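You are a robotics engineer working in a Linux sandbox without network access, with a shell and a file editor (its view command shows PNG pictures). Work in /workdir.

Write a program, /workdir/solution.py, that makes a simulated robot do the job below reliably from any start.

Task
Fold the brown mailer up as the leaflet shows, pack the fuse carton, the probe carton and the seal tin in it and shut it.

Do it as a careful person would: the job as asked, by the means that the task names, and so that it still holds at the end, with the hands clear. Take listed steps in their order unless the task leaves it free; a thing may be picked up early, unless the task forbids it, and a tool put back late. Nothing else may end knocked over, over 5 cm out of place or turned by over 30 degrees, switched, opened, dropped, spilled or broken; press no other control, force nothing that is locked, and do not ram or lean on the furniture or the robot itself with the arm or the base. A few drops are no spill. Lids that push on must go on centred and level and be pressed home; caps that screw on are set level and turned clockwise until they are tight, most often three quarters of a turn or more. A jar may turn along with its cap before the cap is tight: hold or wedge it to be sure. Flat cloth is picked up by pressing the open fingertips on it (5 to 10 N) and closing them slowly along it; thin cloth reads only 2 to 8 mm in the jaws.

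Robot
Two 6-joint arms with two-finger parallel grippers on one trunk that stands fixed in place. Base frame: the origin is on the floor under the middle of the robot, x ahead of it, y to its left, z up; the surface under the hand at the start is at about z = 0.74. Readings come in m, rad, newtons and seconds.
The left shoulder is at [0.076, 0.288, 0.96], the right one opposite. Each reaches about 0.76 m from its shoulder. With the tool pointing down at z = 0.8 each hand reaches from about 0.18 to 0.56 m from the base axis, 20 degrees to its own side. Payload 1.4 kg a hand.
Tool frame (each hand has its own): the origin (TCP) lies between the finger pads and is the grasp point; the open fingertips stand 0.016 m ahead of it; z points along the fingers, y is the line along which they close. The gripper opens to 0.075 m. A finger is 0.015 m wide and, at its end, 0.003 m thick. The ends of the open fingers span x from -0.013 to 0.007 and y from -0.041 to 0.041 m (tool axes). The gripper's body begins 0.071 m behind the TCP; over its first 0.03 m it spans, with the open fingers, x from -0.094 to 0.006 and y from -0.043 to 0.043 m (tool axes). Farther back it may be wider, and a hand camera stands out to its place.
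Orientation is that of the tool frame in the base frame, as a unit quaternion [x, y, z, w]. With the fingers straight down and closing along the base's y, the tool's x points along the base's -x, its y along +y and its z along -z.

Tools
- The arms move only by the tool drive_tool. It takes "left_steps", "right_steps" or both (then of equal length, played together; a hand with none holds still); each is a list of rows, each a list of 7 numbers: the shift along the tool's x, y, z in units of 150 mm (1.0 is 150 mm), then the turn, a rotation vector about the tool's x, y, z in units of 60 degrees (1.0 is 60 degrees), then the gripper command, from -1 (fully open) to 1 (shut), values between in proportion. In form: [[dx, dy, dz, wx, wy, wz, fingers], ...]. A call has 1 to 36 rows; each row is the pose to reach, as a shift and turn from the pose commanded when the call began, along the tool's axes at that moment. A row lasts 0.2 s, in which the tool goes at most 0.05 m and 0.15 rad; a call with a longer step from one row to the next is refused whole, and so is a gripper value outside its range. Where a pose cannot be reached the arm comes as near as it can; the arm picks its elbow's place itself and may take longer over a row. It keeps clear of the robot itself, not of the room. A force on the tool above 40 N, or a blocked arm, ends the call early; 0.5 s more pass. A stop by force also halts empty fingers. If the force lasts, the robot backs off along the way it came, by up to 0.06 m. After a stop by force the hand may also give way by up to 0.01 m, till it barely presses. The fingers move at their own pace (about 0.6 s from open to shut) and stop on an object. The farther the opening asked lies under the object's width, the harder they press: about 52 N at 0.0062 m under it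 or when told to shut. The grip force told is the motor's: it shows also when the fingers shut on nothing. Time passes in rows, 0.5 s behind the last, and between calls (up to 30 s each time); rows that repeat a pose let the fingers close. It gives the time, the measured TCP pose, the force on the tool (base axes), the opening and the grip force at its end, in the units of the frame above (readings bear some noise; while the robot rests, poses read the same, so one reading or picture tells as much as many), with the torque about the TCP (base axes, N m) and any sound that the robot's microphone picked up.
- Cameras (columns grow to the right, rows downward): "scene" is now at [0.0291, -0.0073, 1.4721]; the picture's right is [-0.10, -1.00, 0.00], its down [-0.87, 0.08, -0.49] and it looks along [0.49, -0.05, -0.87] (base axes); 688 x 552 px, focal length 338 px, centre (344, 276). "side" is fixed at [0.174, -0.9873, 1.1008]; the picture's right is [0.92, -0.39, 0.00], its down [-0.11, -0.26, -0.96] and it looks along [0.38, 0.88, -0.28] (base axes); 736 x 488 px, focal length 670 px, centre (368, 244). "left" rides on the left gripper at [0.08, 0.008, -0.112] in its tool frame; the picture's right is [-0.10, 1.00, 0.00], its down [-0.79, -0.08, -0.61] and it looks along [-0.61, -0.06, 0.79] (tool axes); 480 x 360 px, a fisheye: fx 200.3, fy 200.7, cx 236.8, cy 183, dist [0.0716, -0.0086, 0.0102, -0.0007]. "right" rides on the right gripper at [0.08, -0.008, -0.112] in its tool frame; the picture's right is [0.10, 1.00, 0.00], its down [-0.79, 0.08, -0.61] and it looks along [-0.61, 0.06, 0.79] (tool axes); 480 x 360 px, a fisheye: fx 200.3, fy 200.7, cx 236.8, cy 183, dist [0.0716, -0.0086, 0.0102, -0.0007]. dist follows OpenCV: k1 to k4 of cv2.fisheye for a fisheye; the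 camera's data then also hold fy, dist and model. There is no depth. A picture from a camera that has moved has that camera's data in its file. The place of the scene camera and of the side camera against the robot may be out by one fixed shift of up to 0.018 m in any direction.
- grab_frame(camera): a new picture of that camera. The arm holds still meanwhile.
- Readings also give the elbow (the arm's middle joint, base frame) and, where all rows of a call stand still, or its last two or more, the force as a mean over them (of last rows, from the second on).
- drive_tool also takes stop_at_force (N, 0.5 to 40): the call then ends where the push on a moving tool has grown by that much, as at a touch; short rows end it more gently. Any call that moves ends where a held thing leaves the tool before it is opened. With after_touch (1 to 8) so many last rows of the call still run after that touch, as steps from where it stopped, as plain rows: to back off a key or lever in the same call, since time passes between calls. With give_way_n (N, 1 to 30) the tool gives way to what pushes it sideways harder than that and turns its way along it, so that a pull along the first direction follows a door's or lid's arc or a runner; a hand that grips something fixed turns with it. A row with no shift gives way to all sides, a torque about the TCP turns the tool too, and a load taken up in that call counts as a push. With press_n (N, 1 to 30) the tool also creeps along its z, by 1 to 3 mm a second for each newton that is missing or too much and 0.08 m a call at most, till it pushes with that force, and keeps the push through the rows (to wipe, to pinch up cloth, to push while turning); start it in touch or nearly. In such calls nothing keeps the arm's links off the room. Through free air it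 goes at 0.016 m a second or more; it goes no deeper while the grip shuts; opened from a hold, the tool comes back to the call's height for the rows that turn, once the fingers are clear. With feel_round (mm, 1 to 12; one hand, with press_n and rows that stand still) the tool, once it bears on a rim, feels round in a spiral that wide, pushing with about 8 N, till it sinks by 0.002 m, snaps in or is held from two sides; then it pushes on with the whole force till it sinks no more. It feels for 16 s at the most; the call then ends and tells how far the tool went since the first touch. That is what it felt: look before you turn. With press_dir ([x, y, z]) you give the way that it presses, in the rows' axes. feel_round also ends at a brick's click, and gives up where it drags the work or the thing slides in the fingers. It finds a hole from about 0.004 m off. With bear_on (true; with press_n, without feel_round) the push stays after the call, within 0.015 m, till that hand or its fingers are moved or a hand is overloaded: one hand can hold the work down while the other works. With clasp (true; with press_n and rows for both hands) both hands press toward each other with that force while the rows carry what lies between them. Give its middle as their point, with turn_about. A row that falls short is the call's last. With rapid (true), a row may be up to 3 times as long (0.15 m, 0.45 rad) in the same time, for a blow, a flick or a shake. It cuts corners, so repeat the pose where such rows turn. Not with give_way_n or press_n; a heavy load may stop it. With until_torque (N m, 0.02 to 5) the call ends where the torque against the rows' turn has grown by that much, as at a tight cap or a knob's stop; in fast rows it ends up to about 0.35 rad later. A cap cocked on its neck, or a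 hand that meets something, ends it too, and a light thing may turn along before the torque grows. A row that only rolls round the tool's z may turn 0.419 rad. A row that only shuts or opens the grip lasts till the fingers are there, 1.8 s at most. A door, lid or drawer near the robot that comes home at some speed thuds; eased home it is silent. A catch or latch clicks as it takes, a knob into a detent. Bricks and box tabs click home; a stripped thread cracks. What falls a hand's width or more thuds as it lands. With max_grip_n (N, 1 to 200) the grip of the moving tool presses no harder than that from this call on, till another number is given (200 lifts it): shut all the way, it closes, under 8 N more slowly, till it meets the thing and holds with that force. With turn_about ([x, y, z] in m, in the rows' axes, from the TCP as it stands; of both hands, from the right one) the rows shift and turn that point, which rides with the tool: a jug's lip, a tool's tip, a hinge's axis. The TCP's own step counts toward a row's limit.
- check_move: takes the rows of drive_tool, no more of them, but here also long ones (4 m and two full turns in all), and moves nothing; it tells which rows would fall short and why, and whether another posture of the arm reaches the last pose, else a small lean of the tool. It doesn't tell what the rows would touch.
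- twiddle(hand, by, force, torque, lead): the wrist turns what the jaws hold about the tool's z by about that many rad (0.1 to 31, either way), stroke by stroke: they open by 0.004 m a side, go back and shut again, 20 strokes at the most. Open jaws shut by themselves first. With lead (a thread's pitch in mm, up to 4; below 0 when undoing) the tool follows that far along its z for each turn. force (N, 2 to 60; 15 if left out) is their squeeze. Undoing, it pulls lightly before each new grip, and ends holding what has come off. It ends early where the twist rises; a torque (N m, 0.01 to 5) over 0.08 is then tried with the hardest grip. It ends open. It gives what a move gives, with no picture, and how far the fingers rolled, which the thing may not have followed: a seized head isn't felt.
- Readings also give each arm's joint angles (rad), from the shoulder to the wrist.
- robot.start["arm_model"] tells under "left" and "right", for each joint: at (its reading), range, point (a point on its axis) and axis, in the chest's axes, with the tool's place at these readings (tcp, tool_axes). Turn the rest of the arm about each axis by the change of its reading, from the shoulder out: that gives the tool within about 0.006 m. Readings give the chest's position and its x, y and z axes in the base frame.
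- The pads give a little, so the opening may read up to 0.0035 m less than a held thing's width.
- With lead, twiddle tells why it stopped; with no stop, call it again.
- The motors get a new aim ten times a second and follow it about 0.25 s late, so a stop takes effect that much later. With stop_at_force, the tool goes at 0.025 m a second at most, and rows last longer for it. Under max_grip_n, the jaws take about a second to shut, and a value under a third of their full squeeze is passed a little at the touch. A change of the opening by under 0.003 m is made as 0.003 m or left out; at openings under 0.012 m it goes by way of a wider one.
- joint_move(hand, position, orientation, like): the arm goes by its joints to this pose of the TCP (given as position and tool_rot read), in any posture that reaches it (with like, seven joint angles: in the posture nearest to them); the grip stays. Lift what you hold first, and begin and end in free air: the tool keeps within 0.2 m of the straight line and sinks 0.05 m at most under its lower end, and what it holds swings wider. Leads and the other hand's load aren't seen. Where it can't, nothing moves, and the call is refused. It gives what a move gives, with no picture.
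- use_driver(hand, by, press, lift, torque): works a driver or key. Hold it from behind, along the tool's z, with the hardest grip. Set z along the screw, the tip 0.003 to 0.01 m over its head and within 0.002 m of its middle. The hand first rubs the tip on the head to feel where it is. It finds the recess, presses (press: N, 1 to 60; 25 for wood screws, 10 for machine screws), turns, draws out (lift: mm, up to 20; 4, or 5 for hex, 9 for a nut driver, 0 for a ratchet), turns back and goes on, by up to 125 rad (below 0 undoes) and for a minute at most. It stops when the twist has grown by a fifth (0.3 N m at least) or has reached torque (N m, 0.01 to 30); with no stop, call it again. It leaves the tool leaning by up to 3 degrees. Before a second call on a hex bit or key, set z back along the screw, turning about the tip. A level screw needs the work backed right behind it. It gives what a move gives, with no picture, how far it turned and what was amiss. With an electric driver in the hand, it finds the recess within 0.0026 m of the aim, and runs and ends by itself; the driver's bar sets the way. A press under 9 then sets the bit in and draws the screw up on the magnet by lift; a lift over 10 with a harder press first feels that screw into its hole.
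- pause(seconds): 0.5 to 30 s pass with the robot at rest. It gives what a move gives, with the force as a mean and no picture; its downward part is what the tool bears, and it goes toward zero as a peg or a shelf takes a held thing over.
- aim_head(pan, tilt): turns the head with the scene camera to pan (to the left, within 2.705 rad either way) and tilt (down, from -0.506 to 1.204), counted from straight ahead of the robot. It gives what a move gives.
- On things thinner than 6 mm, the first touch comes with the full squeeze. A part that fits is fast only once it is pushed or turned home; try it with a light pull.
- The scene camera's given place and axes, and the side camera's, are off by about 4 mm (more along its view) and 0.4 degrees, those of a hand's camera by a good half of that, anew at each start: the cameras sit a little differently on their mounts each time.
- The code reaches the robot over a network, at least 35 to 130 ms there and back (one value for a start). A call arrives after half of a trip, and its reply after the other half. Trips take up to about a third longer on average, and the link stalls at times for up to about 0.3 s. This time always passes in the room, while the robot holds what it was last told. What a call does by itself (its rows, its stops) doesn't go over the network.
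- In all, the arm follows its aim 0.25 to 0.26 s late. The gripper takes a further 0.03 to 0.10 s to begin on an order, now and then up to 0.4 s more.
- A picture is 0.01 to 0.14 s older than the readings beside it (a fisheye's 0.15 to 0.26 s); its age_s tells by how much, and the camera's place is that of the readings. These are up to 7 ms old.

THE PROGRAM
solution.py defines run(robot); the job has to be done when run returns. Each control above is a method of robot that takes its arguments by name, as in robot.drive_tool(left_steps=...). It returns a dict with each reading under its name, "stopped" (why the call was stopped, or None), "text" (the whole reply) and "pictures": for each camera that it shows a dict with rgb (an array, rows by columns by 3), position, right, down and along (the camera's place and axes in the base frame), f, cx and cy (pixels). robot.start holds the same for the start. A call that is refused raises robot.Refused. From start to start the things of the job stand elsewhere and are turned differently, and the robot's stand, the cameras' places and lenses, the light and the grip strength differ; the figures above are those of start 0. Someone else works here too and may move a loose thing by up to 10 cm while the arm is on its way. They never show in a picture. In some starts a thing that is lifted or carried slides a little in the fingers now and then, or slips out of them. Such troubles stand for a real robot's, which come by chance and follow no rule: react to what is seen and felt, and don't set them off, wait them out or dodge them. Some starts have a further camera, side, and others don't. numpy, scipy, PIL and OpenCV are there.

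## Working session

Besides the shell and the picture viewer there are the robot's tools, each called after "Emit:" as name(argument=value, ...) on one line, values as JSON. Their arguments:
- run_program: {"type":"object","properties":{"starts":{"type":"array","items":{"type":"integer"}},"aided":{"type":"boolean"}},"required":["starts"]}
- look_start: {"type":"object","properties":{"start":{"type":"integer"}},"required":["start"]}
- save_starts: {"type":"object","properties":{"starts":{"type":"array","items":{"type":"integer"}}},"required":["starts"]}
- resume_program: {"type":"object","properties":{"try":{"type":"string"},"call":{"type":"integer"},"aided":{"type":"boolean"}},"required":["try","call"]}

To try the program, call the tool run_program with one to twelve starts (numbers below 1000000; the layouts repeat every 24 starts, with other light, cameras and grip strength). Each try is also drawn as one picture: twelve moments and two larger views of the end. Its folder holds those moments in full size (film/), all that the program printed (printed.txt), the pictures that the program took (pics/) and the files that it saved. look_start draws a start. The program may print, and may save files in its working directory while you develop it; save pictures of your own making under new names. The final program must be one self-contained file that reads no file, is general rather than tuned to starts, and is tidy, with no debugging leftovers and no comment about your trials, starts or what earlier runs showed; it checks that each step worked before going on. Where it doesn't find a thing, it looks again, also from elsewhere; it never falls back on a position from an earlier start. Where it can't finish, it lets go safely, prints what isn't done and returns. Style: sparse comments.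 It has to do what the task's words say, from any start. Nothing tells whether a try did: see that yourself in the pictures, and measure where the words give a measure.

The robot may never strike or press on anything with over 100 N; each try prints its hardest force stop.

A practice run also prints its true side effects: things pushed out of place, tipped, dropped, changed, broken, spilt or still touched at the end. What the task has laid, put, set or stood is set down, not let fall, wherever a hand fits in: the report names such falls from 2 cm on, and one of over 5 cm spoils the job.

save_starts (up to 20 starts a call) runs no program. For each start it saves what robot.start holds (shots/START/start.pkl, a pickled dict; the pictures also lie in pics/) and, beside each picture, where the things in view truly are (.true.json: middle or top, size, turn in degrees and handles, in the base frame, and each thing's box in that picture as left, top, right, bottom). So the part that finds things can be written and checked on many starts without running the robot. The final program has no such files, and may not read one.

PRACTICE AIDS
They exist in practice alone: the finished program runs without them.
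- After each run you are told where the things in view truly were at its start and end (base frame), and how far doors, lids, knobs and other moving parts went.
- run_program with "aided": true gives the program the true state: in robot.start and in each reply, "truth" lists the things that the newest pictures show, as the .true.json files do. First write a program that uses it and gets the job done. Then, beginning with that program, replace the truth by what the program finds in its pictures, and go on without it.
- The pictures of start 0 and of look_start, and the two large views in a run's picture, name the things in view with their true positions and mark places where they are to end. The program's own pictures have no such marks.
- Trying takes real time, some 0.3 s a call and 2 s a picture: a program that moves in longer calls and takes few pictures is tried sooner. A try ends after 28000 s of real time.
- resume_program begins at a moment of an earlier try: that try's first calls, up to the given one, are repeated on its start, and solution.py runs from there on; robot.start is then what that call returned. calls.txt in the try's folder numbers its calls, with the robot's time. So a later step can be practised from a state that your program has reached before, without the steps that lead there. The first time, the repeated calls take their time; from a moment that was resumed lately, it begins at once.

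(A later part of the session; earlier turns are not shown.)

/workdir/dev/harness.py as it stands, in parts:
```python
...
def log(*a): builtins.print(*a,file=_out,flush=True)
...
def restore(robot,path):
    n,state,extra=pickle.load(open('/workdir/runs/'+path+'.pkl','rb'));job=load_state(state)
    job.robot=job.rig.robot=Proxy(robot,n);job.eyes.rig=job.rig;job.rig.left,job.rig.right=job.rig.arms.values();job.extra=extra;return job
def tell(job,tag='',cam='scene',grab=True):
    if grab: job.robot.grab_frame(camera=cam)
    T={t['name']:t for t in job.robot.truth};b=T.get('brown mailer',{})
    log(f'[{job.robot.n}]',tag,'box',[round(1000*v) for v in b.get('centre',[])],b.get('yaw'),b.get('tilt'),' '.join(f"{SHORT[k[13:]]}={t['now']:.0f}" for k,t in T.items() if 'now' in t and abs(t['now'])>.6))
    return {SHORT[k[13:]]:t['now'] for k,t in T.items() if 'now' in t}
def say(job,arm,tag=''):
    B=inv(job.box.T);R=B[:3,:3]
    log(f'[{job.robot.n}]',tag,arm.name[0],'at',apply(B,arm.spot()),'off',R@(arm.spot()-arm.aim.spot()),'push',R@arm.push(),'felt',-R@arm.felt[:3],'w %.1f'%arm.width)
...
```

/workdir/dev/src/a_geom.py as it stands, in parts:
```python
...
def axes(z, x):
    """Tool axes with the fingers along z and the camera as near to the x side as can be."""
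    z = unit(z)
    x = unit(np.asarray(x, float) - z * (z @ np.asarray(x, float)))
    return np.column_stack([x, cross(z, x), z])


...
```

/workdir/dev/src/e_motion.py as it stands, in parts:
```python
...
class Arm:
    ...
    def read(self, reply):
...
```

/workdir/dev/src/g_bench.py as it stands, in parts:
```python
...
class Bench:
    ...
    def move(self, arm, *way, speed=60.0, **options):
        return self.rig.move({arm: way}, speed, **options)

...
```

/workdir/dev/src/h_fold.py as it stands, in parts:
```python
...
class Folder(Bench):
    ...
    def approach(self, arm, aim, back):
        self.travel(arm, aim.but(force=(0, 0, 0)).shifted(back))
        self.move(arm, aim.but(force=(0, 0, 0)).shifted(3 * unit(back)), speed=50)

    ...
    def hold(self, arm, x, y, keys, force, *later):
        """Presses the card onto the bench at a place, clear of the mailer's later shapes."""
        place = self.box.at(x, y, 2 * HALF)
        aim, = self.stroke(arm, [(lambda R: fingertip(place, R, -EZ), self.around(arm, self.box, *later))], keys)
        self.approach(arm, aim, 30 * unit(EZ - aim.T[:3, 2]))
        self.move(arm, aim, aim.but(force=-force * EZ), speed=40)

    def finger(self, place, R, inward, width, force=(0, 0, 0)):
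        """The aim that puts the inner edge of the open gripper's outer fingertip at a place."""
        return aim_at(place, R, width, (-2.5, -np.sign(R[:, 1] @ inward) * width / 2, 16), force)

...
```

```bash
cd /workdir/dev; cat src/h_fold.py harness.py env.py mock.py
```

```text
LIMIT = 140.0


class Folder(Bench):
    """The ways of holding, lifting and folding the card.

    A stance gives the hand's heading, its lean from the vertical and the side of its camera, in the mailer's
    frame; mirror is -1 where the mailer's left and right are to be swapped."""

    def axes(self, mirror, *stances):
        def way(angle):
            return self.box.dir(mirror * cosd(angle), sind(angle))

        return [pointing(way(heading), lean, way(camera)) for heading, lean, camera in stances]

    def approach(self, arm, aim, back):
        self.travel(arm, aim.but(force=(0, 0, 0)).shifted(back))
        self.move(arm, aim.but(force=(0, 0, 0)).shifted(3 * unit(back)), speed=50)

    def withdraw(self, arm, by=None):
        aim = arm.aim.but(force=(0, 0, 0))
        self.move(arm, aim, aim.shifted(-35 * aim.T[:3, 2] if by is None else by), speed=80)

    def hold(self, arm, x, y, keys, force, *later):
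        """Presses the card onto the bench at a place, clear of the mailer's later shapes."""
        place = self.box.at(x, y, 2 * HALF)
        aim, = self.stroke(arm, [(lambda R: fingertip(place, R, -EZ), self.around(arm, self.box, *later))], keys)
        self.approach(arm, aim, 30 * unit(EZ - aim.T[:3, 2]))
        self.move(arm, aim, aim.but(force=-force * EZ), speed=40)

    def finger(self, place, R, inward, width, force=(0, 0, 0)):
        """The aim that puts the inner edge of the open gripper's outer fingertip at a place."""
        return aim_at(place, R, width, (-2.5, -np.sign(R[:, 1] @ inward) * width / 2, 16), force)

    def pry(self, arm, panel, edge, angles, push, keys):
        """Lifts a lying panel by friction: a fingertip bears on its edge and takes it up until its creases give."""
        holder, flat = self.rig.other(arm), self.box
        inward = -flat.dir(*PANELS[panel][2])
        stations = []
        for t in np.linspace(0, 1, 9) ** 1.5:
            box = flat.but({k: flat.angles[k] + t * (a - flat.angles[k]) for k, a in angles.items()})
            F = box.frames()[panel]
            force = push * (-F[:3, :3] @ vec(*PANELS[panel][2], 0) + 0.33 * min(1, 2.5 * t) * F[:3, 2])
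            stations.append((partial(self.finger, apply(F, (*edge, 0.5)), inward=inward, width=30, force=force),
                             self.around(arm, box, touched=list(angles))))
        way = self.stroke(arm, stations, keys, freedom=(0.3, 0.3, 0.3))
        first = way[0].but(force=(0, 0, 0)).shifted(-5 * inward)
        self.approach(arm, first, 25 * EZ)
        self.move(arm, first.but(force=-2 * EZ), speed=20)
        held = holder.aim

        def against(aims):
            return [held.but(force=held.force - 0.7 * aim.force * (1, 1, 0)) for aim in aims]

        contact = [way[0].but(force=way[0].force - 2 * EZ)]
        self.rig.move({arm: contact, holder: against(contact)}, speed=12)
        self.note("pry in", arm)
        self.rig.move({arm: way, holder: against(way)}, speed=25)
        self.note("pry up", arm)
        off = [way[-1].but(force=(0, 0, 0)).shifted(-12 * unit(way[-1].force))]
        self.rig.move({arm: off, holder: [held]}, speed=50)
        self.box = flat.but({k: max(flat.angles[k], a / 2 if a > 17 else 0) for k, a in angles.items()})

    def sweep_way(self, arm, crease, panel, spot, angles, keys, bent=None):
        """Aims for the shut fingertips that push a panel round its crease through the given angles."""
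        stations = []
        for a in angles:
            box = self.box.but({crease: a} | (bent or {}))
            F = box.frames()[panel]
            stations.append((partial(fingertip, apply(F, (*spot, 0)), toward=F[:3, 2]),
                             self.around(arm, box, touched=offspring(crease))))
        return self.stroke(arm, stations, keys)

    def crease(self, arm, crease, panel, spot, keys, dwell, end=LIMIT, bent=None, firm=1.5):
        """Folds a panel as far as it goes and keeps it there, so that it springs back to about upright."""
        angles = np.linspace(self.box.angles[crease] - 6, end, 12)
        way = self.sweep_way(arm, crease, panel, spot, angles, keys, bent)
        out = unit(way[0].spot() - way[1].spot()) - way[0].T[:3, 2]
        self.approach(arm, way[0], 22 * unit(out * (1, 1, 0) + max(out[2], 0) * EZ))
        normal = self.box.but({crease: end}).frames()[panel][:3, 2]
        self.move(arm, *way, way[-1].but(force=firm * normal), speed=60)
        self.note("creased", arm)
        for seconds in np.diff(np.linspace(0, dwell, 1 + int(np.ceil(dwell / 30)))):
            self.rig.take(self.robot.pause(seconds=float(seconds)))
        rest = end / 2 + 0.3 * min(dwell, 40)
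        self.move(arm, *[aim for aim, a in zip(way, angles) if a > rest - 22][::-1], speed=80)
        self.box = self.box.but({crease: rest})
        self.withdraw(arm)

    def note(self, *words):
        pass
# development harness: exec'd by solution.py during experiments
import builtins
exec(open('/workdir/dev/env.py').read())
_out=open('out.txt','w')
def log(*a): builtins.print(*a,file=_out,flush=True)
class Proxy:
    def __init__(s,robot,n=0): s._r=robot; s.start=robot.start; s.n=n; s.Refused=robot.Refused; s.rec=[]; s.truth=robot.start.get('truth'); s.t=robot.start.get('time_s',0)
    def __getattr__(s,k):
        f=getattr(s._r,k)
        def call(**a):
            r=f(**a); s.n+=1; s.t=r.get('time_s',s.t)
            if r.get('truth'): s.truth=r['truth']
            s.rec.append((s.n,k,a,r))
            if k=='drive_tool':
                for l in r['text'].split('\n'):
                    if not any(w in l for w in('_position','_rot','_force:','_torque','_width','_joint','_elbow','chest','head pan','time_s','joints allow','mean force','mean torque')): log(f'   ![{s.n}]',l[:220])
            return r
        return call
    def save(s): pickle.dump((s.start,s.rec),open('log.pkl','wb'))
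import signal,threading
def watchdog(seconds):
    def bark():
        import faulthandler
        log('WATCHDOG'); faulthandler.dump_traceback(file=_out); os._exit(3)
    t=threading.Timer(seconds,bark); t.daemon=True; t.start()
watchdog(float(os.environ.get('DOG',1200)))
def checkpoint(job,name,**extra):
    r=job.robot; job.robot=job.rig.robot=None; pics=job.__dict__.pop('pics',None)
    pickle.dump((r.n,dump_state(job),extra),open(f'cp_{name}.pkl','wb')); job.robot=job.rig.robot=r; job.pics=pics; log(f'== checkpoint {name} call {r.n} t={r.t:.0f}')
def dump_state(o):
    if type(o).__name__ in('Bench','Folder','Job','Rig','Eyes','Arm','Aim','Mailer','Chain','Item'): return ('OBJ',type(o).__name__,{k:dump_state(v) for k,v in vars(o).items() if k not in('rig','left','right','reply') or type(o).__name__ in('Bench','Folder','Job')})
    if isinstance(o,dict): return {k:dump_state(v) for k,v in o.items()}
    if isinstance(o,list): return [dump_state(v) for v in o]
    return o
def load_state(o):
    if isinstance(o,tuple) and len(o)==3 and isinstance(o[0],str) and o[0]=='OBJ':
        c=globals().get('Job',Folder) if o[1] in('Bench','Folder','Job') else globals()[o[1]];x=c.__new__(c);x.__dict__.update({k:load_state(v) for k,v in o[2].items()});return x
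    if isinstance(o,dict): return {k:load_state(v) for k,v in o.items()}
    if isinstance(o,list): return [load_state(v) for v in o]
    return o
def restore(robot,path):
    n,state,extra=pickle.load(open('/workdir/runs/'+path+'.pkl','rb'));job=load_state(state)
    job.robot=job.rig.robot=Proxy(robot,n);job.eyes.rig=job.rig;job.rig.left,job.rig.right=job.rig.arms.values();job.extra=extra;return job
def tell(job,tag='',cam='scene',grab=True):
    if grab: job.robot.grab_frame(camera=cam)
    T={t['name']:t for t in job.robot.truth};b=T.get('brown mailer',{})
    log(f'[{job.robot.n}]',tag,'box',[round(1000*v) for v in b.get('centre',[])],b.get('yaw'),b.get('tilt'),' '.join(f"{SHORT[k[13:]]}={t['now']:.0f}" for k,t in T.items() if 'now' in t and abs(t['now'])>.6))
    return {SHORT[k[13:]]:t['now'] for k,t in T.items() if 'now' in t}
def say(job,arm,tag=''):
    B=inv(job.box.T);R=B[:3,:3]
    log(f'[{job.robot.n}]',tag,arm.name[0],'at',apply(B,arm.spot()),'off',R@(arm.spot()-arm.aim.spot()),'push',R@arm.push(),'felt',-R@arm.felt[:3],'w %.1f'%arm.width)
def _note(job,tag,arm=None,cam=None):
    if arm: say(job,arm,tag); say(job,job.rig.other(arm),'   ')
    tell(job,tag,cam or (arm.name if arm else 'scene'))
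Folder.note=_note
_stroke=Bench.stroke
def stance_of(job,R,mirror=1):
    z,x=job.box.T[:3,:3].T@R[:,2],job.box.T[:3,:3].T@R[:,0];c=x-z*x[2]/z[2]
    return tuple(int(round(v)) for v in(np.degrees(np.arctan2(z[1],mirror*z[0])),np.degrees(np.arccos(-z[2])),np.degrees(np.arctan2(c[1],mirror*c[0]))))
def _logged_stroke(job,arm,stations,keys,*a,**k):
    try: return _stroke(job,arm,stations,keys,*a,**k)
    finally:
        if job.last_room[1]>0:
            log('   stroke',arm.name,'room %.0f bend %.0f'%job.last_room,[stance_of(job,R) for R in keys])
            if os.environ.get('SEARCH'): search(job,arm,stations,keys)
def search(job,arm,stations,keys):
    rng=np.random.default_rng(0);idx=np.linspace(0,len(stations)-1,len(keys)).round().astype(int);found=[]
    def rooms(ks): return [job.room(arm,p(R),th) for (p,th),R in zip(stations,between(ks,len(stations)))]
    log('      nominal',np.array(rooms(keys)))
    for i,R0 in zip(idx,keys):
        c=[]
        for _ in range(1500):
            R=job.axes(1,(rng.uniform(-180,180),75*rng.random()**.7,rng.uniform(-180,180)))[0];r=job.room(arm,stations[i][0](R),stations[i][1])
            c.append((min(r,16)-.03*gap(pose(R=R),pose(R=R0))[1],round(r),stance_of(job,R)))
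        log('      key',i,[x[1:] for x in sorted(c,reverse=True)[:4]])
Bench.stroke=_logged_stroke
def compare(job,tag=''):
    T={t['name']:t for t in job.robot.truth};tr={SHORT[k[13:]]:t['now'] for k,t in T.items() if 'now' in t};b=job.box
    log(f'[{job.robot.n}] fit {tag} m={b.match:.2f} n={sum(b.seen.values()):.0f}',b.T[:3,3],'%.1f'%yaw_of(b.T),'| true',[round(1000*v) for v in T.get('brown mailer',{}).get('centre',[])],T.get('brown mailer',{}).get('yaw'),' '.join(f'{k}={b.angles[k]:.0f}~{b.doubt[k]:.0f}({tr.get(k,np.nan):.0f})' for k in b.doubt))
    for p in job.pics: cv2.imwrite(f'fit_{job.robot.n}_{p.name}.png',overlay(p,b,2 if p.name!='scene' else 2)[...,::-1])
_look=Bench.look
def _logged_look(job,*a,**k):
    b=_look(job,*a,**k)
    if job.robot.truth: compare(job)
    return b
Bench.look=_logged_look
import sys,glob,pickle,json,os,time
for _f in sorted(glob.glob('/workdir/dev/src/*.py')): exec(compile(open(_f).read(),_f,'exec'))
np.set_printoptions(precision=1,suppress=True,linewidth=200)
def start(s): return pickle.load(open(f'/workdir/shots/{s}/start.pkl','rb'))
def truth(s):
    T={}
    for f in glob.glob(f'/workdir/shots/{s}/pics/*.true.json'):
        for t in json.load(open(f))['things']: T[t['name']]=t
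    return T
SHORT={'front wall':'front','back wall':'back','lid':'lid','tuck flap':'tuck'}
for _s,_t in(('right','+'),('left','-')):
    for _a,_b in(('front ear','front_ear'),('back ear','back_ear'),('lid wing','wing'),('outer wall','outer'),('wall top','top'),('inner wall','inner')): SHORT[_s+' '+_a]=_b+_t
def true_box(things):
    if isinstance(things,list): things={t['name']:t for t in things}
    b=things['brown mailer'];parts={SHORT[n[13:]]:t for n,t in things.items() if n[13:] in SHORT}
    M=Mailer(np.eye(4),{k:t['now'] for k,t in parts.items()});F=M.frames()
    A=[vec(0,0,1.5)];B=[np.array(b['centre'])*1000]
    for k,t in parts.items():
        if all(a in parts for a in lineage(k)[:-1]) or not any(abs(t['now'])>1 for t in parts.values()):
            pt=crease_line(k)[0].copy()
            if 'ear' in k: pt[1]=96.2*(1 if 'back' in k else -1)
            if 'wing' in k: pt[1]=187.9
            A.append(apply(F[k],pt));B.append(np.array(t['pivot'])*1000)
    A=np.array(A)[:,:2];B=np.array(B)[:,:2];a,c=A-A.mean(0),B-B.mean(0)
    yaw=np.degrees(np.arctan2(np.sum(a[:,0]*c[:,1]-a[:,1]*c[:,0]),np.sum(a*c))) if len(A)>3 else b['yaw']
    t=B.mean(0)-rot(EZ,yaw)[:2,:2]@A.mean(0);M.T=flat_pose(*t,yaw);M.known=set(parts);M.tilt=b['tilt'];return M
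def overlay(pic,box,k=2,full=False):
    im=cv2.resize((255*(pic.rgb/255)**.75).astype('u1'),None,fx=k,fy=k,interpolation=cv2.INTER_CUBIC)
    cs,_=cv2.findContours(cv2.resize(pic.hidden,None,fx=k,fy=k,interpolation=0),cv2.RETR_LIST,cv2.CHAIN_APPROX_SIMPLE);cv2.drawContours(im,cs,-1,(0,160,255),1)
    if box is None: return im
    if full:
        for n,F in box.frames().items(): cv2.polylines(im,[np.round((pic.project(apply(F,RIMS[n][1]))+.5)*k-.5).astype(np.int32)],True,(255,255,0),1)
    P,pa,uv,n,w=outline_points(pic,box.frames())
    if len(P):
        d=find_edges(pic,uv,n,2)
        for p,e in zip(uv,d): cv2.circle(im,tuple(np.round((p+.5)*k-.5).astype(int)),1,(0,255,0) if abs(e)<1.5 else (255,0,0),-1)
    return im
def show(ims,cols=3,name='m'):
    h=max(i.shape[0] for i in ims);w=max(i.shape[1] for i in ims);W=np.zeros((h*((len(ims)+cols-1)//cols),w*cols,3),'u1')
    for i,im in enumerate(ims): W[i//cols*h:i//cols*h+im.shape[0],i%cols*w:i%cols*w+im.shape[1]]=im
    cv2.imwrite(f'/workdir/pics/{name}.png',W[...,::-1])
def read_pose(r,h): return pose(np.array(r[h+'_position'])*1000,Rotation.from_quat(r[h+'_tool_rot']).as_matrix())
# dry run of solution.py against a kinematic stand-in: python3 mock.py START
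import sys,os
os.makedirs('/tmp/mock',exist_ok=True);os.chdir('/tmp/mock');os.environ.setdefault('DOG','120')
exec(compile(open('/workdir/solution.py').read(),'solution.py','exec'))
class Mock:
    class Refused(Exception): pass
    def __init__(s,n):
        s.start=start(n);s.start['truth']=list(truth(n).values());s.ch={h:Chain(s.start['arm_model'][h],s.start['chest position']) for h in HANDS}
        s.T={h:s.ch[h].tool.copy() for h in HANDS};s.w={h:75 for h in HANDS};s.t=0
        s.mount={h:inv(s.T[h])@Picture(h,s.start['pictures'][h],cast=1).T for h in HANDS}
    def reply(s):
        r={'stopped':None,'text':'time_s: 0','time_s':s.t}
        for h in HANDS:
            q=s.ch[h].ik(s.T[h]);r|={h+'_position':list(s.T[h][:3,3]/1000),h+'_tool_rot':list(Rotation.from_matrix(s.T[h][:3,:3]).as_quat()),h+'_joint angles':list(np.insert(q,2,0)),h+'_width':s.w[h]/1000,h+'_gripper_force':0,h+'_force':[0,0,0],h+'_torque':[0,0,0]}
        return r
    def drive_tool(s,**a):
        for h in HANDS:
            rows=a.get(h+'_steps')
            if not rows: continue
            assert len(rows)<=36;T0=s.T[h]
            for r in rows:
                T=T0@pose(np.array(r[:3])*150,expm(np.array(r[3:6])*np.pi/3));d,t=gap(T,s.T[h]);assert d<=50 and t<=8.6,(d,t);s.T[h]=T;s.w[h]=(1-r[6])*37.5
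            n=len(rows)
        s.t+=.2*n+.6;return s.reply()
    def pause(s,seconds): s.t+=seconds;return s.reply()
    def aim_head(s,**a): return s.reply()
    def check_move(s,**a): return {'text':'every row is in reach'}
    def grab_frame(s,camera):
        d=dict(s.start['pictures'][camera])
        if camera in HANDS:
            T=s.T[camera]@s.mount[camera];d|=dict(position=T[:3,3]/1000,right=T[:3,0],down=T[:3,1],along=T[:3,2])
        import gc
        jobs=[o for o in gc.get_objects() if isinstance(o,Bench) and getattr(o,'box',None) is not None]
        if jobs:
            pic=Picture(camera,d,cast=1);pic.given=pic.T.copy();jobs[0].eyes.place(pic);m=draw_mailer(pic,jobs[0].box.frames())
            d['rgb']=np.where(m[...,None]>0,np.array([190,150,105],'u1'),np.array([70,70,70],'u1'))
        return {'pictures':{camera:d},'truth':s.start['truth']}
_restore=restore
def restore(robot,path):
    job=_restore(robot,path)
    for h,a in job.rig.arms.items(): robot.T[h]=a.commanded.copy();robot.w[h]=a.aim.width
    return job
t=time.time();run(Mock(int(sys.argv[1])));print(open('out.txt').read()[-3000:],'cpu',time.time()-t)
```

Emit:
run_program(starts=[23], aided=true)

```text
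start 23: the program ran to its end; ended at 190 s after 78 calls; force stops 0; side effects: none; picture: runs/016_start23/film.png
truly, at the start (base frame, m): brown mailer middle [0.431, 0.051, 0.741], turned 2.0 degrees; fuse carton middle [0.232, 0.382, 0.748], turned 14.0 degrees; brown mailer inside top [0.431, 0.055, 0.743], turned 2.0 degrees; probe carton middle [0.26, 0.316, 0.75], turned -177.0 degrees; seal tin middle [0.248, -0.416, 0.748], turned -86.0 degrees; brown mailer left front ear middle [0.311, -0.047, 0.741], turned to -0.0 degrees (shut 90.0, open 0.0); brown mailer left lid wing middle [0.313, 0.237, 0.741], turned to 0.0 degrees (shut 90.0, open 0.0); brown mailer left back ear middle [0.305, 0.141, 0.741], turned to 0.0 degrees (shut 90.0, open 0.0); brown mailer left wall top middle [0.261, 0.046, 0.741], turned to 0.0 degrees (shut 90.0, open 0.0); brown mailer left inner wall middle [0.224, 0.045, 0.741], turned to 0.0 degrees (shut 90.0, open 0.0); brown mailer left outer wall middle [0.298, 0.047, 0.741], turned to 0.0 degrees (shut 90.0, open 0.0); brown mailer lid middle [0.425, 0.24, 0.741], turned to -0.0 degrees (shut 90.0, open 0.0); brown mailer front wall middle [0.433, -0.045, 0.741], turned to 0.0 degrees (shut 90.0, open 0.0); brown mailer back wall middle [0.428, 0.146, 0.741], turned to -0.0 degrees (shut 90.0, open 0.0); brown mailer tuck flap middle [0.423, 0.33, 0.741], turned to -0.0 degrees (shut 90.0, open 0.0); brown mailer right lid wing middle [0.538, 0.244, 0.741], turned to 0.0 degrees (shut 90.0, open 0.0)
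truly, at the end (base frame, m): brown mailer middle [0.39, 0.007, 0.742], turned -1.0 degrees; fuse carton middle [0.232, 0.382, 0.748], turned 14.0 degrees; brown mailer inside top [0.39, 0.011, 0.743], turned -1.0 degrees; probe carton middle [0.26, 0.316, 0.75], turned -177.0 degrees; seal tin middle [0.248, -0.416, 0.748], turned -86.0 degrees; brown mailer tuck flap middle [0.395, 0.287, 0.742], turned to 0.1 degrees (shut 90.0, open 0.0); brown mailer left lid wing middle [0.281, 0.199, 0.742], turned to 0.0 degrees (shut 90.0, open 0.0); brown mailer lid middle [0.393, 0.197, 0.742], turned to -0.0 degrees (shut 90.0, open 0.0); brown mailer left back ear middle [0.269, 0.104, 0.742], turned to 0.0 degrees (shut 90.0, open 0.0); brown mailer right lid wing middle [0.506, 0.195, 0.742], turned to 0.0 degrees (shut 90.0, open 0.0); brown mailer back wall middle [0.391, 0.103, 0.742], turned to 0.0 degrees (shut 90.0, open 0.0); brown mailer left front ear middle [0.265, -0.085, 0.742], turned to 0.0 degrees (shut 90.0, open 0.0)
truly, parts that move: brown mailer left front ear turns from 90 (shut) to 0 (open) degrees: -0 at the start, -0 to -0 on the way, 0 at the end; brown mailer left lid wing turns from 90 (shut) to 0 (open) degrees: 0 at the start, 0 to 0 on the way, 0 at the end; brown mailer left back ear turns from 90 (shut) to 0 (open) degrees: 0 at the start, 0 to 0 on the way, 0 at the end; brown mailer left wall top turns from 90 (shut) to 0 (open) degrees: 0 at the start, 0 to 0 on the way, -0 at the end; brown mailer left inner wall turns from 90 (shut) to 0 (open) degrees: 0 at the start, 0 to 0 on the way, -0 at the end; brown mailer left outer wall turns from 90 (shut) to 0 (open) degrees: 0 at the start, 0 to 0 on the way, 0 at the end; brown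 mailer lid turns from 90 (shut) to 0 (open) degrees: -0 at the start, -0 to 0.3 on the way, -0 at the end; brown mailer front wall turns from 90 (shut) to 0 (open) degrees: 0 at the start, 0 to 0 on the way, 0 at the end
```

```bash
cd /workdir; cat runs/016_start23/out.txt; ls runs/016_start23 runs/016_start23/pics | head -80
```

```text
[34] fit  m=1.00 n=181 [426.1  52.8 740. ] 2.6 | true [431, 51, 741] 2.0 
[40] fit  m=1.00 n=135 [385.6   8.1 740. ] -0.1 | true [390, 7, 741] -1.0 
== checkpoint cal call 40 t=82
[47] pry in l at [ -2.3 309.5   0.8] off [-2.3 -3.5  0.3] push [ 0.1 -3.3 -2.1] felt [ 0.  -4.9 -1.5] w 30.4
[47]     r at [ 2.2 20.5  4. ] off [2.2 0.5 1. ] push [  0.2   4.  -15.9] felt [  1.4   5.8 -15.1] w 0.0
[48] pry in box [390, 7, 741] -1.0 0 
[49] pry up l at [  0.4 256.1 123.5] off [  0.4 -18.2  -3.1] push [-0.  -0.1 -0.5] felt [-0.1  0.1 -0. ] w 30.0
[49]     r at [ 2.2 20.6  4.1] off [2.2 0.6 1.1] push [  0.1   3.9 -16.1] felt [  0.4   4.2 -15. ] w 0.0
[50] pry up box [390, 7, 741] -1.0 0 
[54] fit  m=0.99 n=299 [386.    8.3 740. ] -0.0 | true [390, 7, 741] -1.0 back=0~1(-0) lid=1~1(nan) tuck=-2~2(0)
== checkpoint pried call 54 t=104
[58] 75 l at [  0.9 106.8 235.4] off [0.9 0.1 3.1] push [ 0.1 -0.5 -0.7] felt [-1.3 -0.5  0.5] w 40.0
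[58]     r at [ 1.6 20.   4.3] off [1.9 0.2 1.3] push [ -0.    1.1 -16.2] felt [  0.    2.  -14.4] w 0.0
[59] 75 box [390, 7, 741] -1.0 0 
[63] fit  m=0.36 n=386 [383.4  10.6 740. ] 0.4 | true [390, 7, 741] -1.0 back=32~1(0) lid=4~2(nan) tuck=5~3(0)
   stroke right room 13 bend 18 [(90, 63, 180)]
   stroke left room 13 bend 55 [(-90, 65, 180), (-90, 45, 180), (-70, 20, 180)]
[70] creased l at [  0.3 -51.9  81.2] off [ 0.3 -1.7 -1.8] push [ 0.1 -0.3 -0.5] felt [ 1.2 -0.8  0.5] w 0.0
[70]     r at [  2.3 -53.1   3.4] off [ 2.3 -1.1  0.4] push [ -0.7   0.3 -12.9] felt [ -0.1   0.4 -12.1] w 0.0
[71] creased box [390, 7, 741] -1.0 0 
[78] fit  m=0.55 n=149 [385.5   8.8 740. ] -0.2 | true [390, 7, 742] -1.0 back=74~3(0) lid=3~4(-0) tuck=5~4(0)
== checkpoint back call 78 t=190
runs/016_start23:
calls.txt
cp_back.pkl
cp_cal.pkl
cp_pried.pkl
film
film.png
fit_34_scene.png
fit_40_scene.png
fit_54_left.png
fit_54_scene.png
fit_63_left.png
fit_63_scene.png
fit_78_scene.png
out.txt
pics
printed.txt
solution.py

runs/016_start23/pics:
000_left.json
000_left.png
000_right.json
000_right.png
000_scene.json
000_scene.png
000_side.json
000_side.png
004_scene.json
004_scene.png
005_left.json
005_left.png
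006_right.json
006_right.png
011_scene.json
011_scene.png
012_left.json
012_left.png
013_right.json
013_right.png
018_scene.json
018_scene.png
019_left.json
019_left.png
020_right.json
020_right.png
023_scene.json
023_scene.png
024_left.json
024_left.png
025_right.json
025_right.png
029_scene.json
029_scene.png
030_left.json
030_left.png
031_right.json
031_right.png
036_scene.json
036_scene.png
037_left.json
037_left.png
038_right.json
038_right.png
043_scene.json
043_scene.png
051_scene.json
051_scene.png
061_left.json
061_left.png
064_left.json
064_left.png
067_scene.json
067_scene.png
068_left.json
068_left.png
075_left.json
075_left.png
078_scene.json
078_scene.png
```

View /workdir/runs/016_start23/film.png

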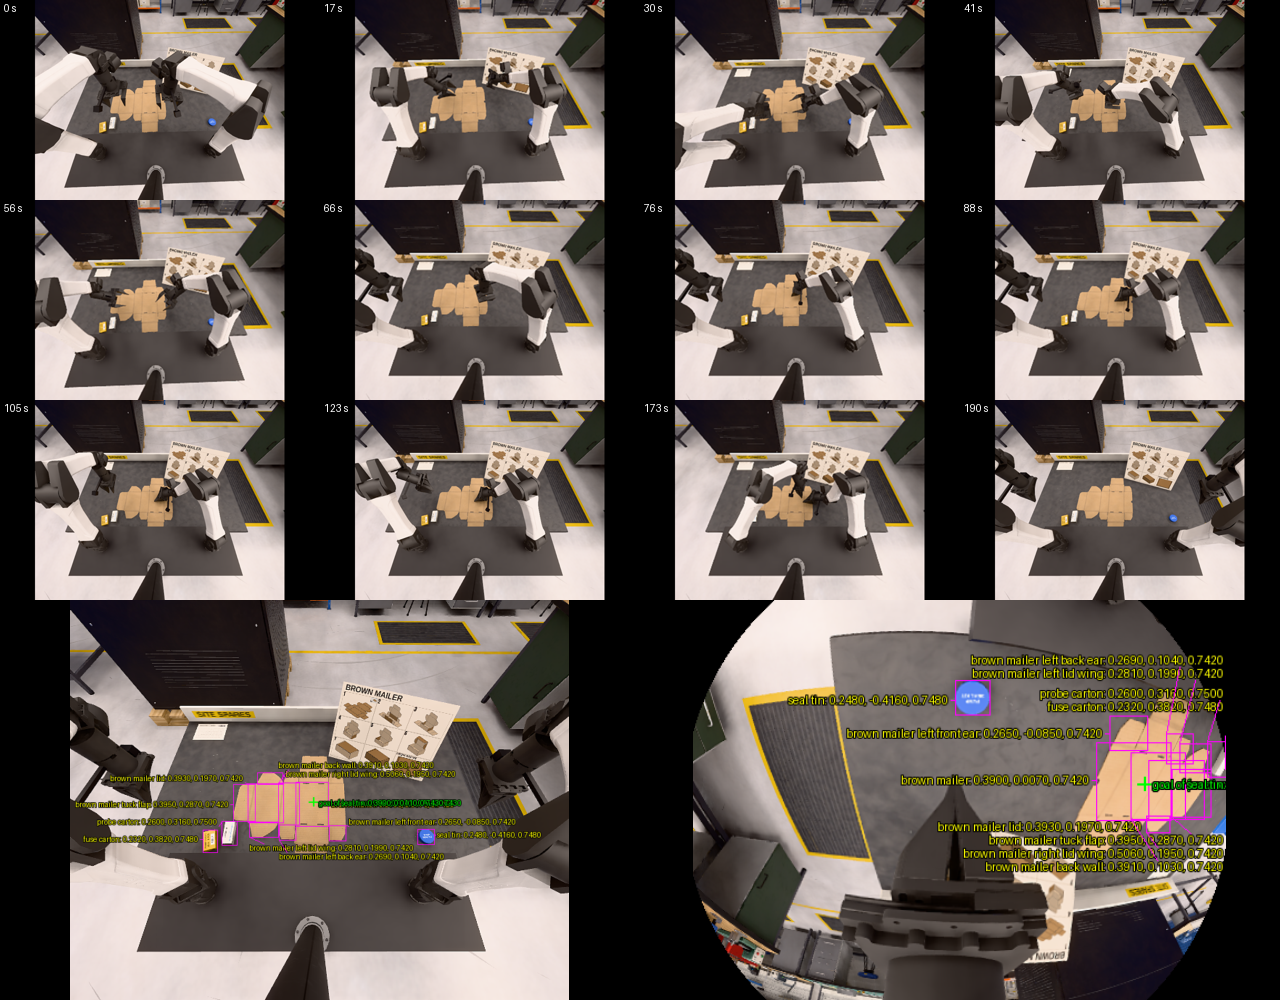

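```bash
cd /workdir; cat dev/mont.py; python3 dev/mont.py 016_start23 2 720 061_left 064_left; sed -n 1,200p runs/016_start23/calls.txt | cut -c1-160 | sed -n 55,66p
```

```text
import sys,glob
from PIL import Image,ImageDraw
import numpy as np
# mont.py run_glob cols width names...   name may be  007_side or 007_side:x0,y0,x1,y1
d=sorted(glob.glob('/workdir/runs/'+sys.argv[1]+'*'))[-1];cols=int(sys.argv[2]);w=int(sys.argv[3]);ims=[]
for n in sys.argv[4:]:
    n,_,c=n.partition(':')
    for f in sorted(glob.glob(f'{d}/pics/{n}*.png'))or sorted(glob.glob(f'{d}/{n}*.png')):
        im=Image.open(f).convert('RGB')
        if c: im=im.crop(tuple(map(int,c.split(','))))
        im=Image.fromarray((255*(np.array(im)/255)**.7).astype('u1')).resize((w,int(w*im.height/im.width)),Image.LANCZOS)
        ImageDraw.Draw(im).text((3,3),f.split('/')[-1][:-4],fill=(255,0,0),font_size=16);ims.append(im)
h=max(i.height for i in ims);W=Image.new('RGB',(cols*w,h*((len(ims)+cols-1)//cols)))
for i,im in enumerate(ims):W.paste(im,(i%cols*w,i//cols*h))
W.save('/workdir/pics/m.png');print(d,len(ims),W.size)
/workdir/runs/016_start23 2 (1440, 540)
55 107.6 s drive_tool
56 109.0 s drive_tool
57 110.8 s drive_tool
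58 116.8 s drive_tool
59 116.9 s grab_frame
60 120.7 s drive_tool
61 122.7 s drive_tool
62 122.7 s grab_frame
63 122.8 s grab_frame
64 126.2 s drive_tool
65 128.1 s drive_tool
66 129.5 s drive_tool
```

View /workdir/pics/m.png

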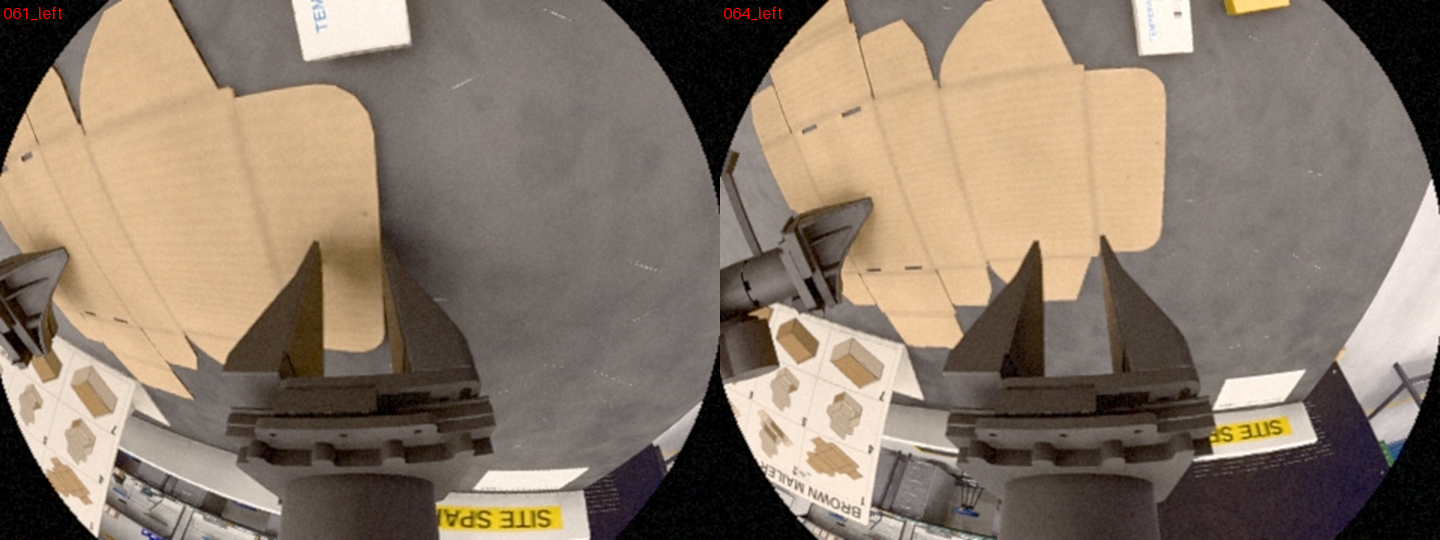

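```bash
cd /workdir; cat runs/012_start10/out.txt | cut -c1-200 | head -50; cat runs/012_start10/solution.py; ls runs/012_start10/pics | tail -30; python3 dev/mont.py 016_start23 1 900 061_left:190,130,290,210
```

```text
[-0.5 -0.1 -0.5  1.1 -0.  -3.1] [ 1.1 -1.1  1.  -1.9  2.3  2.5] [389.6  24.6 740. ] -111.04474785187112
== checkpoint cal call 33 t=79
[34]  l at [40.9  1.3 33.7] off [0.9 1.3 0.7] push [-0.3 -0.1  0.6] felt [ 1.4  1.  -0.5] w 0.0
[35]  l at [41.3 -2.1  7. ] off [ 1.3 -2.1 -1. ] push [-0.8 -0.2  1. ] felt [ 0.7  0.1 -1.4] w 0.0
[36] hold l at [40.7 -1.1  7. ] off [ 0.7 -1.1  4. ] push [  0.4   0.2 -15.2] felt [  1.   -0.8 -16.1] w 0.0
[38]  r at [247.1  -1.3   4.2] off [ 1.1 -1.3 -0.8] push [-0.   0.1  0.1] felt [ 0.8 -0.7 -1.3] w 38.9
[39]  r at [246.9  -2.1   1. ] off [ 1.9 -2.1  0.5] push [-0.3  0.1 -3.2] felt [-0.5  0.5 -5. ] w 38.9
[40]  r at [237.6   0.9   1. ] off [-2.4  0.9  0.5] push [-5.7  0.  -3.7] felt [-6.9  0.6 -2.1] w 39.4
[41] in box [389, 22, 741] -112.0 0 
[42]  r at [237.6   0.7   4. ] off [-2.4  0.7  1. ] push [-5.9  0.2 -0.7] felt [-6.3 -1.   1.3] w 39.4
[43]  box [389, 22, 741] -112.0 0 outer+=1
[44]  r at [237.    0.8  16.2] off [-1.   0.8  1.2] push [-5.2  0.  -1.5] felt [-4.8  0.1  0.5] w 39.4
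[45]  box [389, 22, 741] -112.0 0 inner+=3 top+=3 outer+=4
[46]  r at [232.5   0.7  36.3] off [0.5 0.7 1.3] push [-4.3 -0.1 -0.4] felt [-3.6 -0.1  0. ] w 39.4
[47]  box [389, 22, 741] -112.0 0 inner+=8 top+=8 outer+=7
[48]  r at [220.5   0.5  60.7] off [5.5 0.5 0.7] push [-4.6 -0.2 -1.3] felt [-3.6 -0.6 -0.5] w 39.4
[49]  box [389, 22, 741] -112.0 0 inner+=14 top+=15 outer+=11
[50]  r at [177.2   7.6  86.7] off [-12.8   7.6   4.7] push [-0.6 -0.6  0.2] felt [-0.5  1.   0.8] w 38.9
[51]  box [389, 22, 741] -112.0 0 top+=9 inner+=-2
[52]  r at [149.    2.6 102.1] off [-11.    2.6   2.1] push [-0.2  0.1 -0.5] felt [-2.2  0.4 -0.1] w 38.9
[53]  box [389, 22, 741] -112.0 0 top+=9 inner+=-2
[54]  r at [119.5   2.5 108.3] off [-10.5   2.5   0.3] push [-0.  -0.1 -0.5] felt [-0.6  1.3 -1.1] w 38.9
[55]  box [389, 22, 741] -112.0 0 top+=9 inner+=-2
[56]  r at [ 89.2   1.1 109.3] off [-10.8   1.1   1.3] push [ 0.2  0.  -0.2] felt [-1.5  1.4  0.4] w 38.9
[57]  box [389, 22, 741] -112.0 0 top+=9 inner+=-2
[59] free box [389, 22, 741] -112.0 0 top+=9 inner+=-2
[59]  l at [40.6 -1.   7. ] off [ 0.6 -1.   4. ] push [  0.6   0.1 -15.9] felt [  1.5   1.  -16.1] w 0.0
[61] later box [389, 22, 741] -112.0 0 top+=9 inner+=-2
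== checkpoint curl call 61 t=125
exec(open('/workdir/dev/harness.py').read())
def run(robot):
    robot=Proxy(robot); job=Bench(robot); rig=job.rig; st=robot.start
    job.fixtures=balls([(x,y,z) for x in range(660,900,40) for y in range(-600,-40,40) for z in range(740,1000,40)],20)
    job.box=true_box(robot.truth)
    job.box=job.eyes.learn([job.eyes.picture(c,st['pictures'][c]) for c in('scene','left','right')],job.box) or job.box
    job.calibrate(); log(np.degrees(rig.left.offset),np.degrees(rig.right.offset),job.box.T[:3,3],yaw_of(job.box.T))
    for a in rig.arms.values(): job.park(a)
    job.look(); checkpoint(job,'cal')
    B=job.box; L,R=rig.left,rig.right
    hold=aim_at(B.at(40,0,3),pointing(B.dir(1,0),35,B.dir(0,-1)),0)
    job.travel(L,hold.shifted((0,0,30))); say(job,L); job.move(L,hold.shifted((0,0,5))); say(job,L); job.move(L,hold,hold.but(force=(0,0,-14)),speed=30); say(job,L,'hold')
    def poke(u,z,phi,F=(0,0),w=40):
        Rm=pointing(B.dir(-1,0),phi,B.dir(0,-1)); s=np.sign(Rm[:,1]@B.dir(1,0))
        return aim_at(B.at(u,0,z),Rm,w,(-3,s*w/2,16),B.dir(F[0],0,F[1]))
    job.travel(R,poke(246,30,10)); job.move(R,poke(246,5,10),speed=30); say(job,R)
    job.move(R,poke(245,.5,10,(0,-2)),speed=20); say(job,R)
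    job.move(R,poke(240,.5,10,(-6,-2)),speed=20); say(job,R); tell(job,'in','right')
    for u,z,F in((240,3,(-6,.5)),(238,15,(-5,.5)),(232,35,(-4,0)),(215,60,(-3,0)),(190,82,(-2.5,0)),(160,100,(-2,-.5)),(130,108,(-2,-1)),(100,108,(-2,-1))):
        job.move(R,poke(u,z,10,F),speed=30); say(job,R); tell(job,'','right')
    job.move(R,poke(160,130,10),poke(260,130,10)); tell(job,'free','right'); say(job,L)
    robot.pause(seconds=10); tell(job,'later','right'); checkpoint(job,'curl')
037_scene.json
037_scene.png
038_left.json
038_left.png
039_right.json
039_right.png
043_scene.json
043_scene.png
053_right.json
053_right.png
056_right.json
056_right.png
058_right.json
058_right.png
060_right.json
060_right.png
063_right.json
063_right.png
065_right.json
065_right.png
067_right.json
067_right.png
070_right.json
070_right.png
072_right.json
072_right.png
074_right.json
074_right.png
078_right.json
078_right.png
/workdir/runs/016_start23 1 (900, 720)
```

View /workdir/pics/m.png

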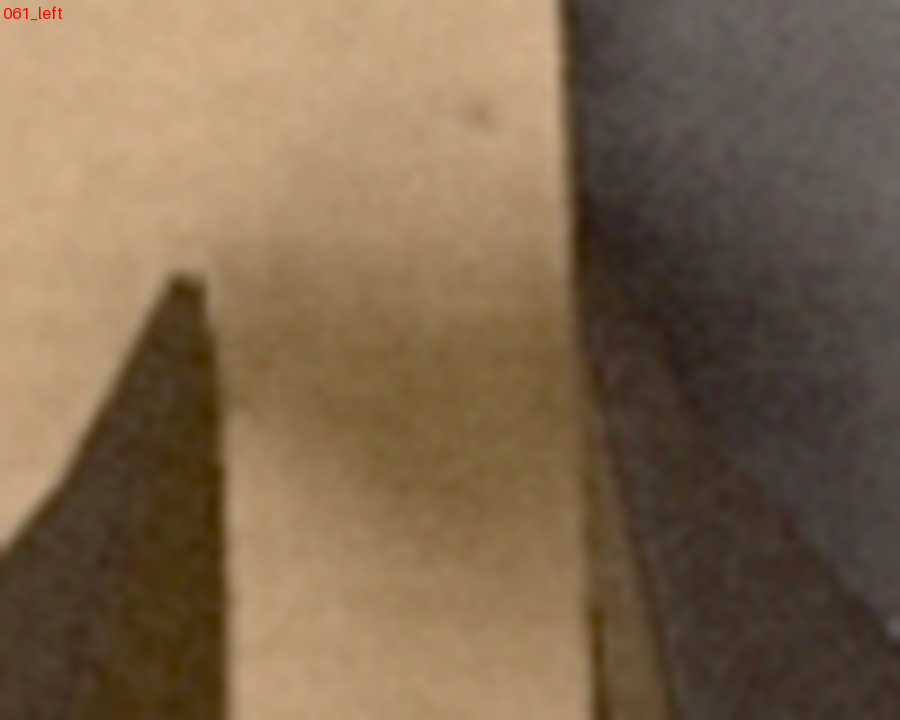

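```bash
cd /workdir; cat > solution.py <<'EOF'
exec(open('/workdir/dev/harness.py').read())
def run(robot):
    job=restore(robot,'016_start23/cp_cal'); rig=job.rig; L,R=rig.left,rig.right; B=job.box
    job.hold(R,0,20,job.axes(1,(80,50,180)),14); held=R.aim
    inward=B.dir(0,-1)
    for push,tilt,down,x in ((4,10,2,0),(4,10,4,20),(7,10,3,-20),(4,25,3,0),(4,2,3,0)):
        log('--',push,tilt,down)
        Rm,=job.axes(1,(-90,tilt,180))
        f=lambda y,z,F=(0,0): job.finger(B.at(x,y,z),Rm,inward,30,B.dir(0,*F))
        job.approach(L,f(TUCK_END+5,.5),25*EZ); say(job,L,'above')
        job.move(L,f(TUCK_END+5,.5,(0,-down)),speed=20); say(job,L,'down')
        h=held.but(force=held.force+B.dir(0,.7*push))
        rig.move({L:[f(TUCK_END,.5,(-push,-down))],R:[h]},speed=12); say(job,L,'in')
        for y,z in((0,1),(0,4),(0,8),(-1,20)):
            job.move(L,f(TUCK_END+y,z,(-push,0)),speed=15); say(job,L,f'z{z}'); tell(job,'','left')
        rig.move({L:[f(TUCK_END+10,20)],R:[held]},speed=30)
EOF
cd dev; DOG=200 timeout 220 python3 mock.py 23 | tail -5
```

```text
[104] z8 l at [ -1.  293.7  10.4] off [ -1.  -19.3   2.4] push [ 0.1 -0.1 -1.4] felt [0. 0. 0.] w 30.0
[105]  box [431, 51, 741] 2.0 0 
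[106] z20 l at [  1.8 292.7  23.5] off [  1.8 -19.3   3.5] push [-0.1 -0.1 -2.1] felt [0. 0. 0.] w 30.0
[107]  box [431, 51, 741] 2.0 0 
 cpu 0.7360947132110596
```

Emit:
resume_program(try="016_start23", call=40, aided=true)

```text
start 23: the program ran to its end; ended at 151 s after 68 calls; force stops 0; side effects: spares box is still touched; picture: runs/017_start23/film.png
truly, at the start (base frame, m): brown mailer middle [0.431, 0.051, 0.741], turned 2.0 degrees; fuse carton middle [0.232, 0.382, 0.748], turned 14.0 degrees; brown mailer inside top [0.431, 0.055, 0.743], turned 2.0 degrees; probe carton middle [0.26, 0.316, 0.75], turned -177.0 degrees; seal tin middle [0.248, -0.416, 0.748], turned -86.0 degrees; brown mailer left front ear middle [0.311, -0.047, 0.741], turned to -0.0 degrees (shut 90.0, open 0.0); brown mailer left lid wing middle [0.313, 0.237, 0.741], turned to 0.0 degrees (shut 90.0, open 0.0); brown mailer left back ear middle [0.305, 0.141, 0.741], turned to 0.0 degrees (shut 90.0, open 0.0); brown mailer left wall top middle [0.261, 0.046, 0.741], turned to 0.0 degrees (shut 90.0, open 0.0); brown mailer left inner wall middle [0.224, 0.045, 0.741], turned to 0.0 degrees (shut 90.0, open 0.0); brown mailer left outer wall middle [0.298, 0.047, 0.741], turned to 0.0 degrees (shut 90.0, open 0.0); brown mailer lid middle [0.425, 0.24, 0.741], turned to -0.0 degrees (shut 90.0, open 0.0); brown mailer front wall middle [0.433, -0.045, 0.741], turned to 0.0 degrees (shut 90.0, open 0.0); brown mailer back wall middle [0.428, 0.146, 0.741], turned to -0.0 degrees (shut 90.0, open 0.0); brown mailer tuck flap middle [0.423, 0.33, 0.741], turned to -0.0 degrees (shut 90.0, open 0.0); brown mailer right lid wing middle [0.538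, 0.244, 0.741], turned to 0.0 degrees (shut 90.0, open 0.0)
truly, at the end (base frame, m): brown mailer middle [0.39, 0.007, 0.741], turned -1.0 degrees; fuse carton middle [0.232, 0.382, 0.748], turned 14.0 degrees; brown mailer inside top [0.39, 0.011, 0.743], turned -1.0 degrees; probe carton middle [0.26, 0.316, 0.75], turned -177.0 degrees; seal tin middle [0.248, -0.416, 0.748], turned -86.0 degrees; brown mailer tuck flap middle [0.395, 0.287, 0.742], turned to 0.2 degrees (shut 90.0, open 0.0); brown mailer back wall middle [0.391, 0.103, 0.742], turned to 0.1 degrees (shut 90.0, open 0.0); brown mailer front wall middle [0.388, -0.088, 0.742], turned to 0.0 degrees (shut 90.0, open 0.0); brown mailer lid middle [0.393, 0.196, 0.742], turned to -0.1 degrees (shut 90.0, open 0.0); brown mailer right outer wall middle [0.522, 0.004, 0.742], turned to 0.0 degrees (shut 90.0, open 0.0); brown mailer left outer wall middle [0.257, 0.01, 0.742], turned to 0.0 degrees (shut 90.0, open 0.0); brown mailer right back ear middle [0.514, 0.099, 0.742], turned to 0.0 degrees (shut 90.0, open 0.0); brown mailer left back ear middle [0.269, 0.104, 0.742], turned to 0.0 degrees (shut 90.0, open 0.0); brown mailer right front ear middle [0.51, -0.09, 0.742], turned to 0.0 degrees (shut 90.0, open 0.0); brown mailer left front ear middle [0.265, -0.085, 0.742], turned to 0.0 degrees (shut 90.0, open 0.0); brown mailer left lid wing middle [0.281, 0.199, 0.742], turned to 0.0 degrees (shut 90.0, open 0.0)
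truly, parts that move: brown mailer left front ear turns from 90 (shut) to 0 (open) degrees: -0 at the start, -0 to -0 on the way, 0 at the end; brown mailer left lid wing turns from 90 (shut) to 0 (open) degrees: 0 at the start, 0 to 0 on the way, 0 at the end; brown mailer left back ear turns from 90 (shut) to 0 (open) degrees: 0 at the start, 0 to 0 on the way, 0 at the end; brown mailer left wall top turns from 90 (shut) to 0 (open) degrees: 0 at the start, 0 to 0 on the way, 0 at the end; brown mailer left inner wall turns from 90 (shut) to 0 (open) degrees: 0 at the start, 0 to 0 on the way, 0 at the end; brown mailer left outer wall turns from 90 (shut) to 0 (open) degrees: 0 at the start, 0 to 0 on the way, 0 at the end; brown mailer lid turns from 90 (shut) to 0 (open) degrees: -0 at the start, -0.1 to 2.9 on the way, -0.1 at the end; brown mailer front wall turns from 90 (shut) to 0 (open) degrees: 0 at the start, 0 to 0 on the way, 0 at the end
```

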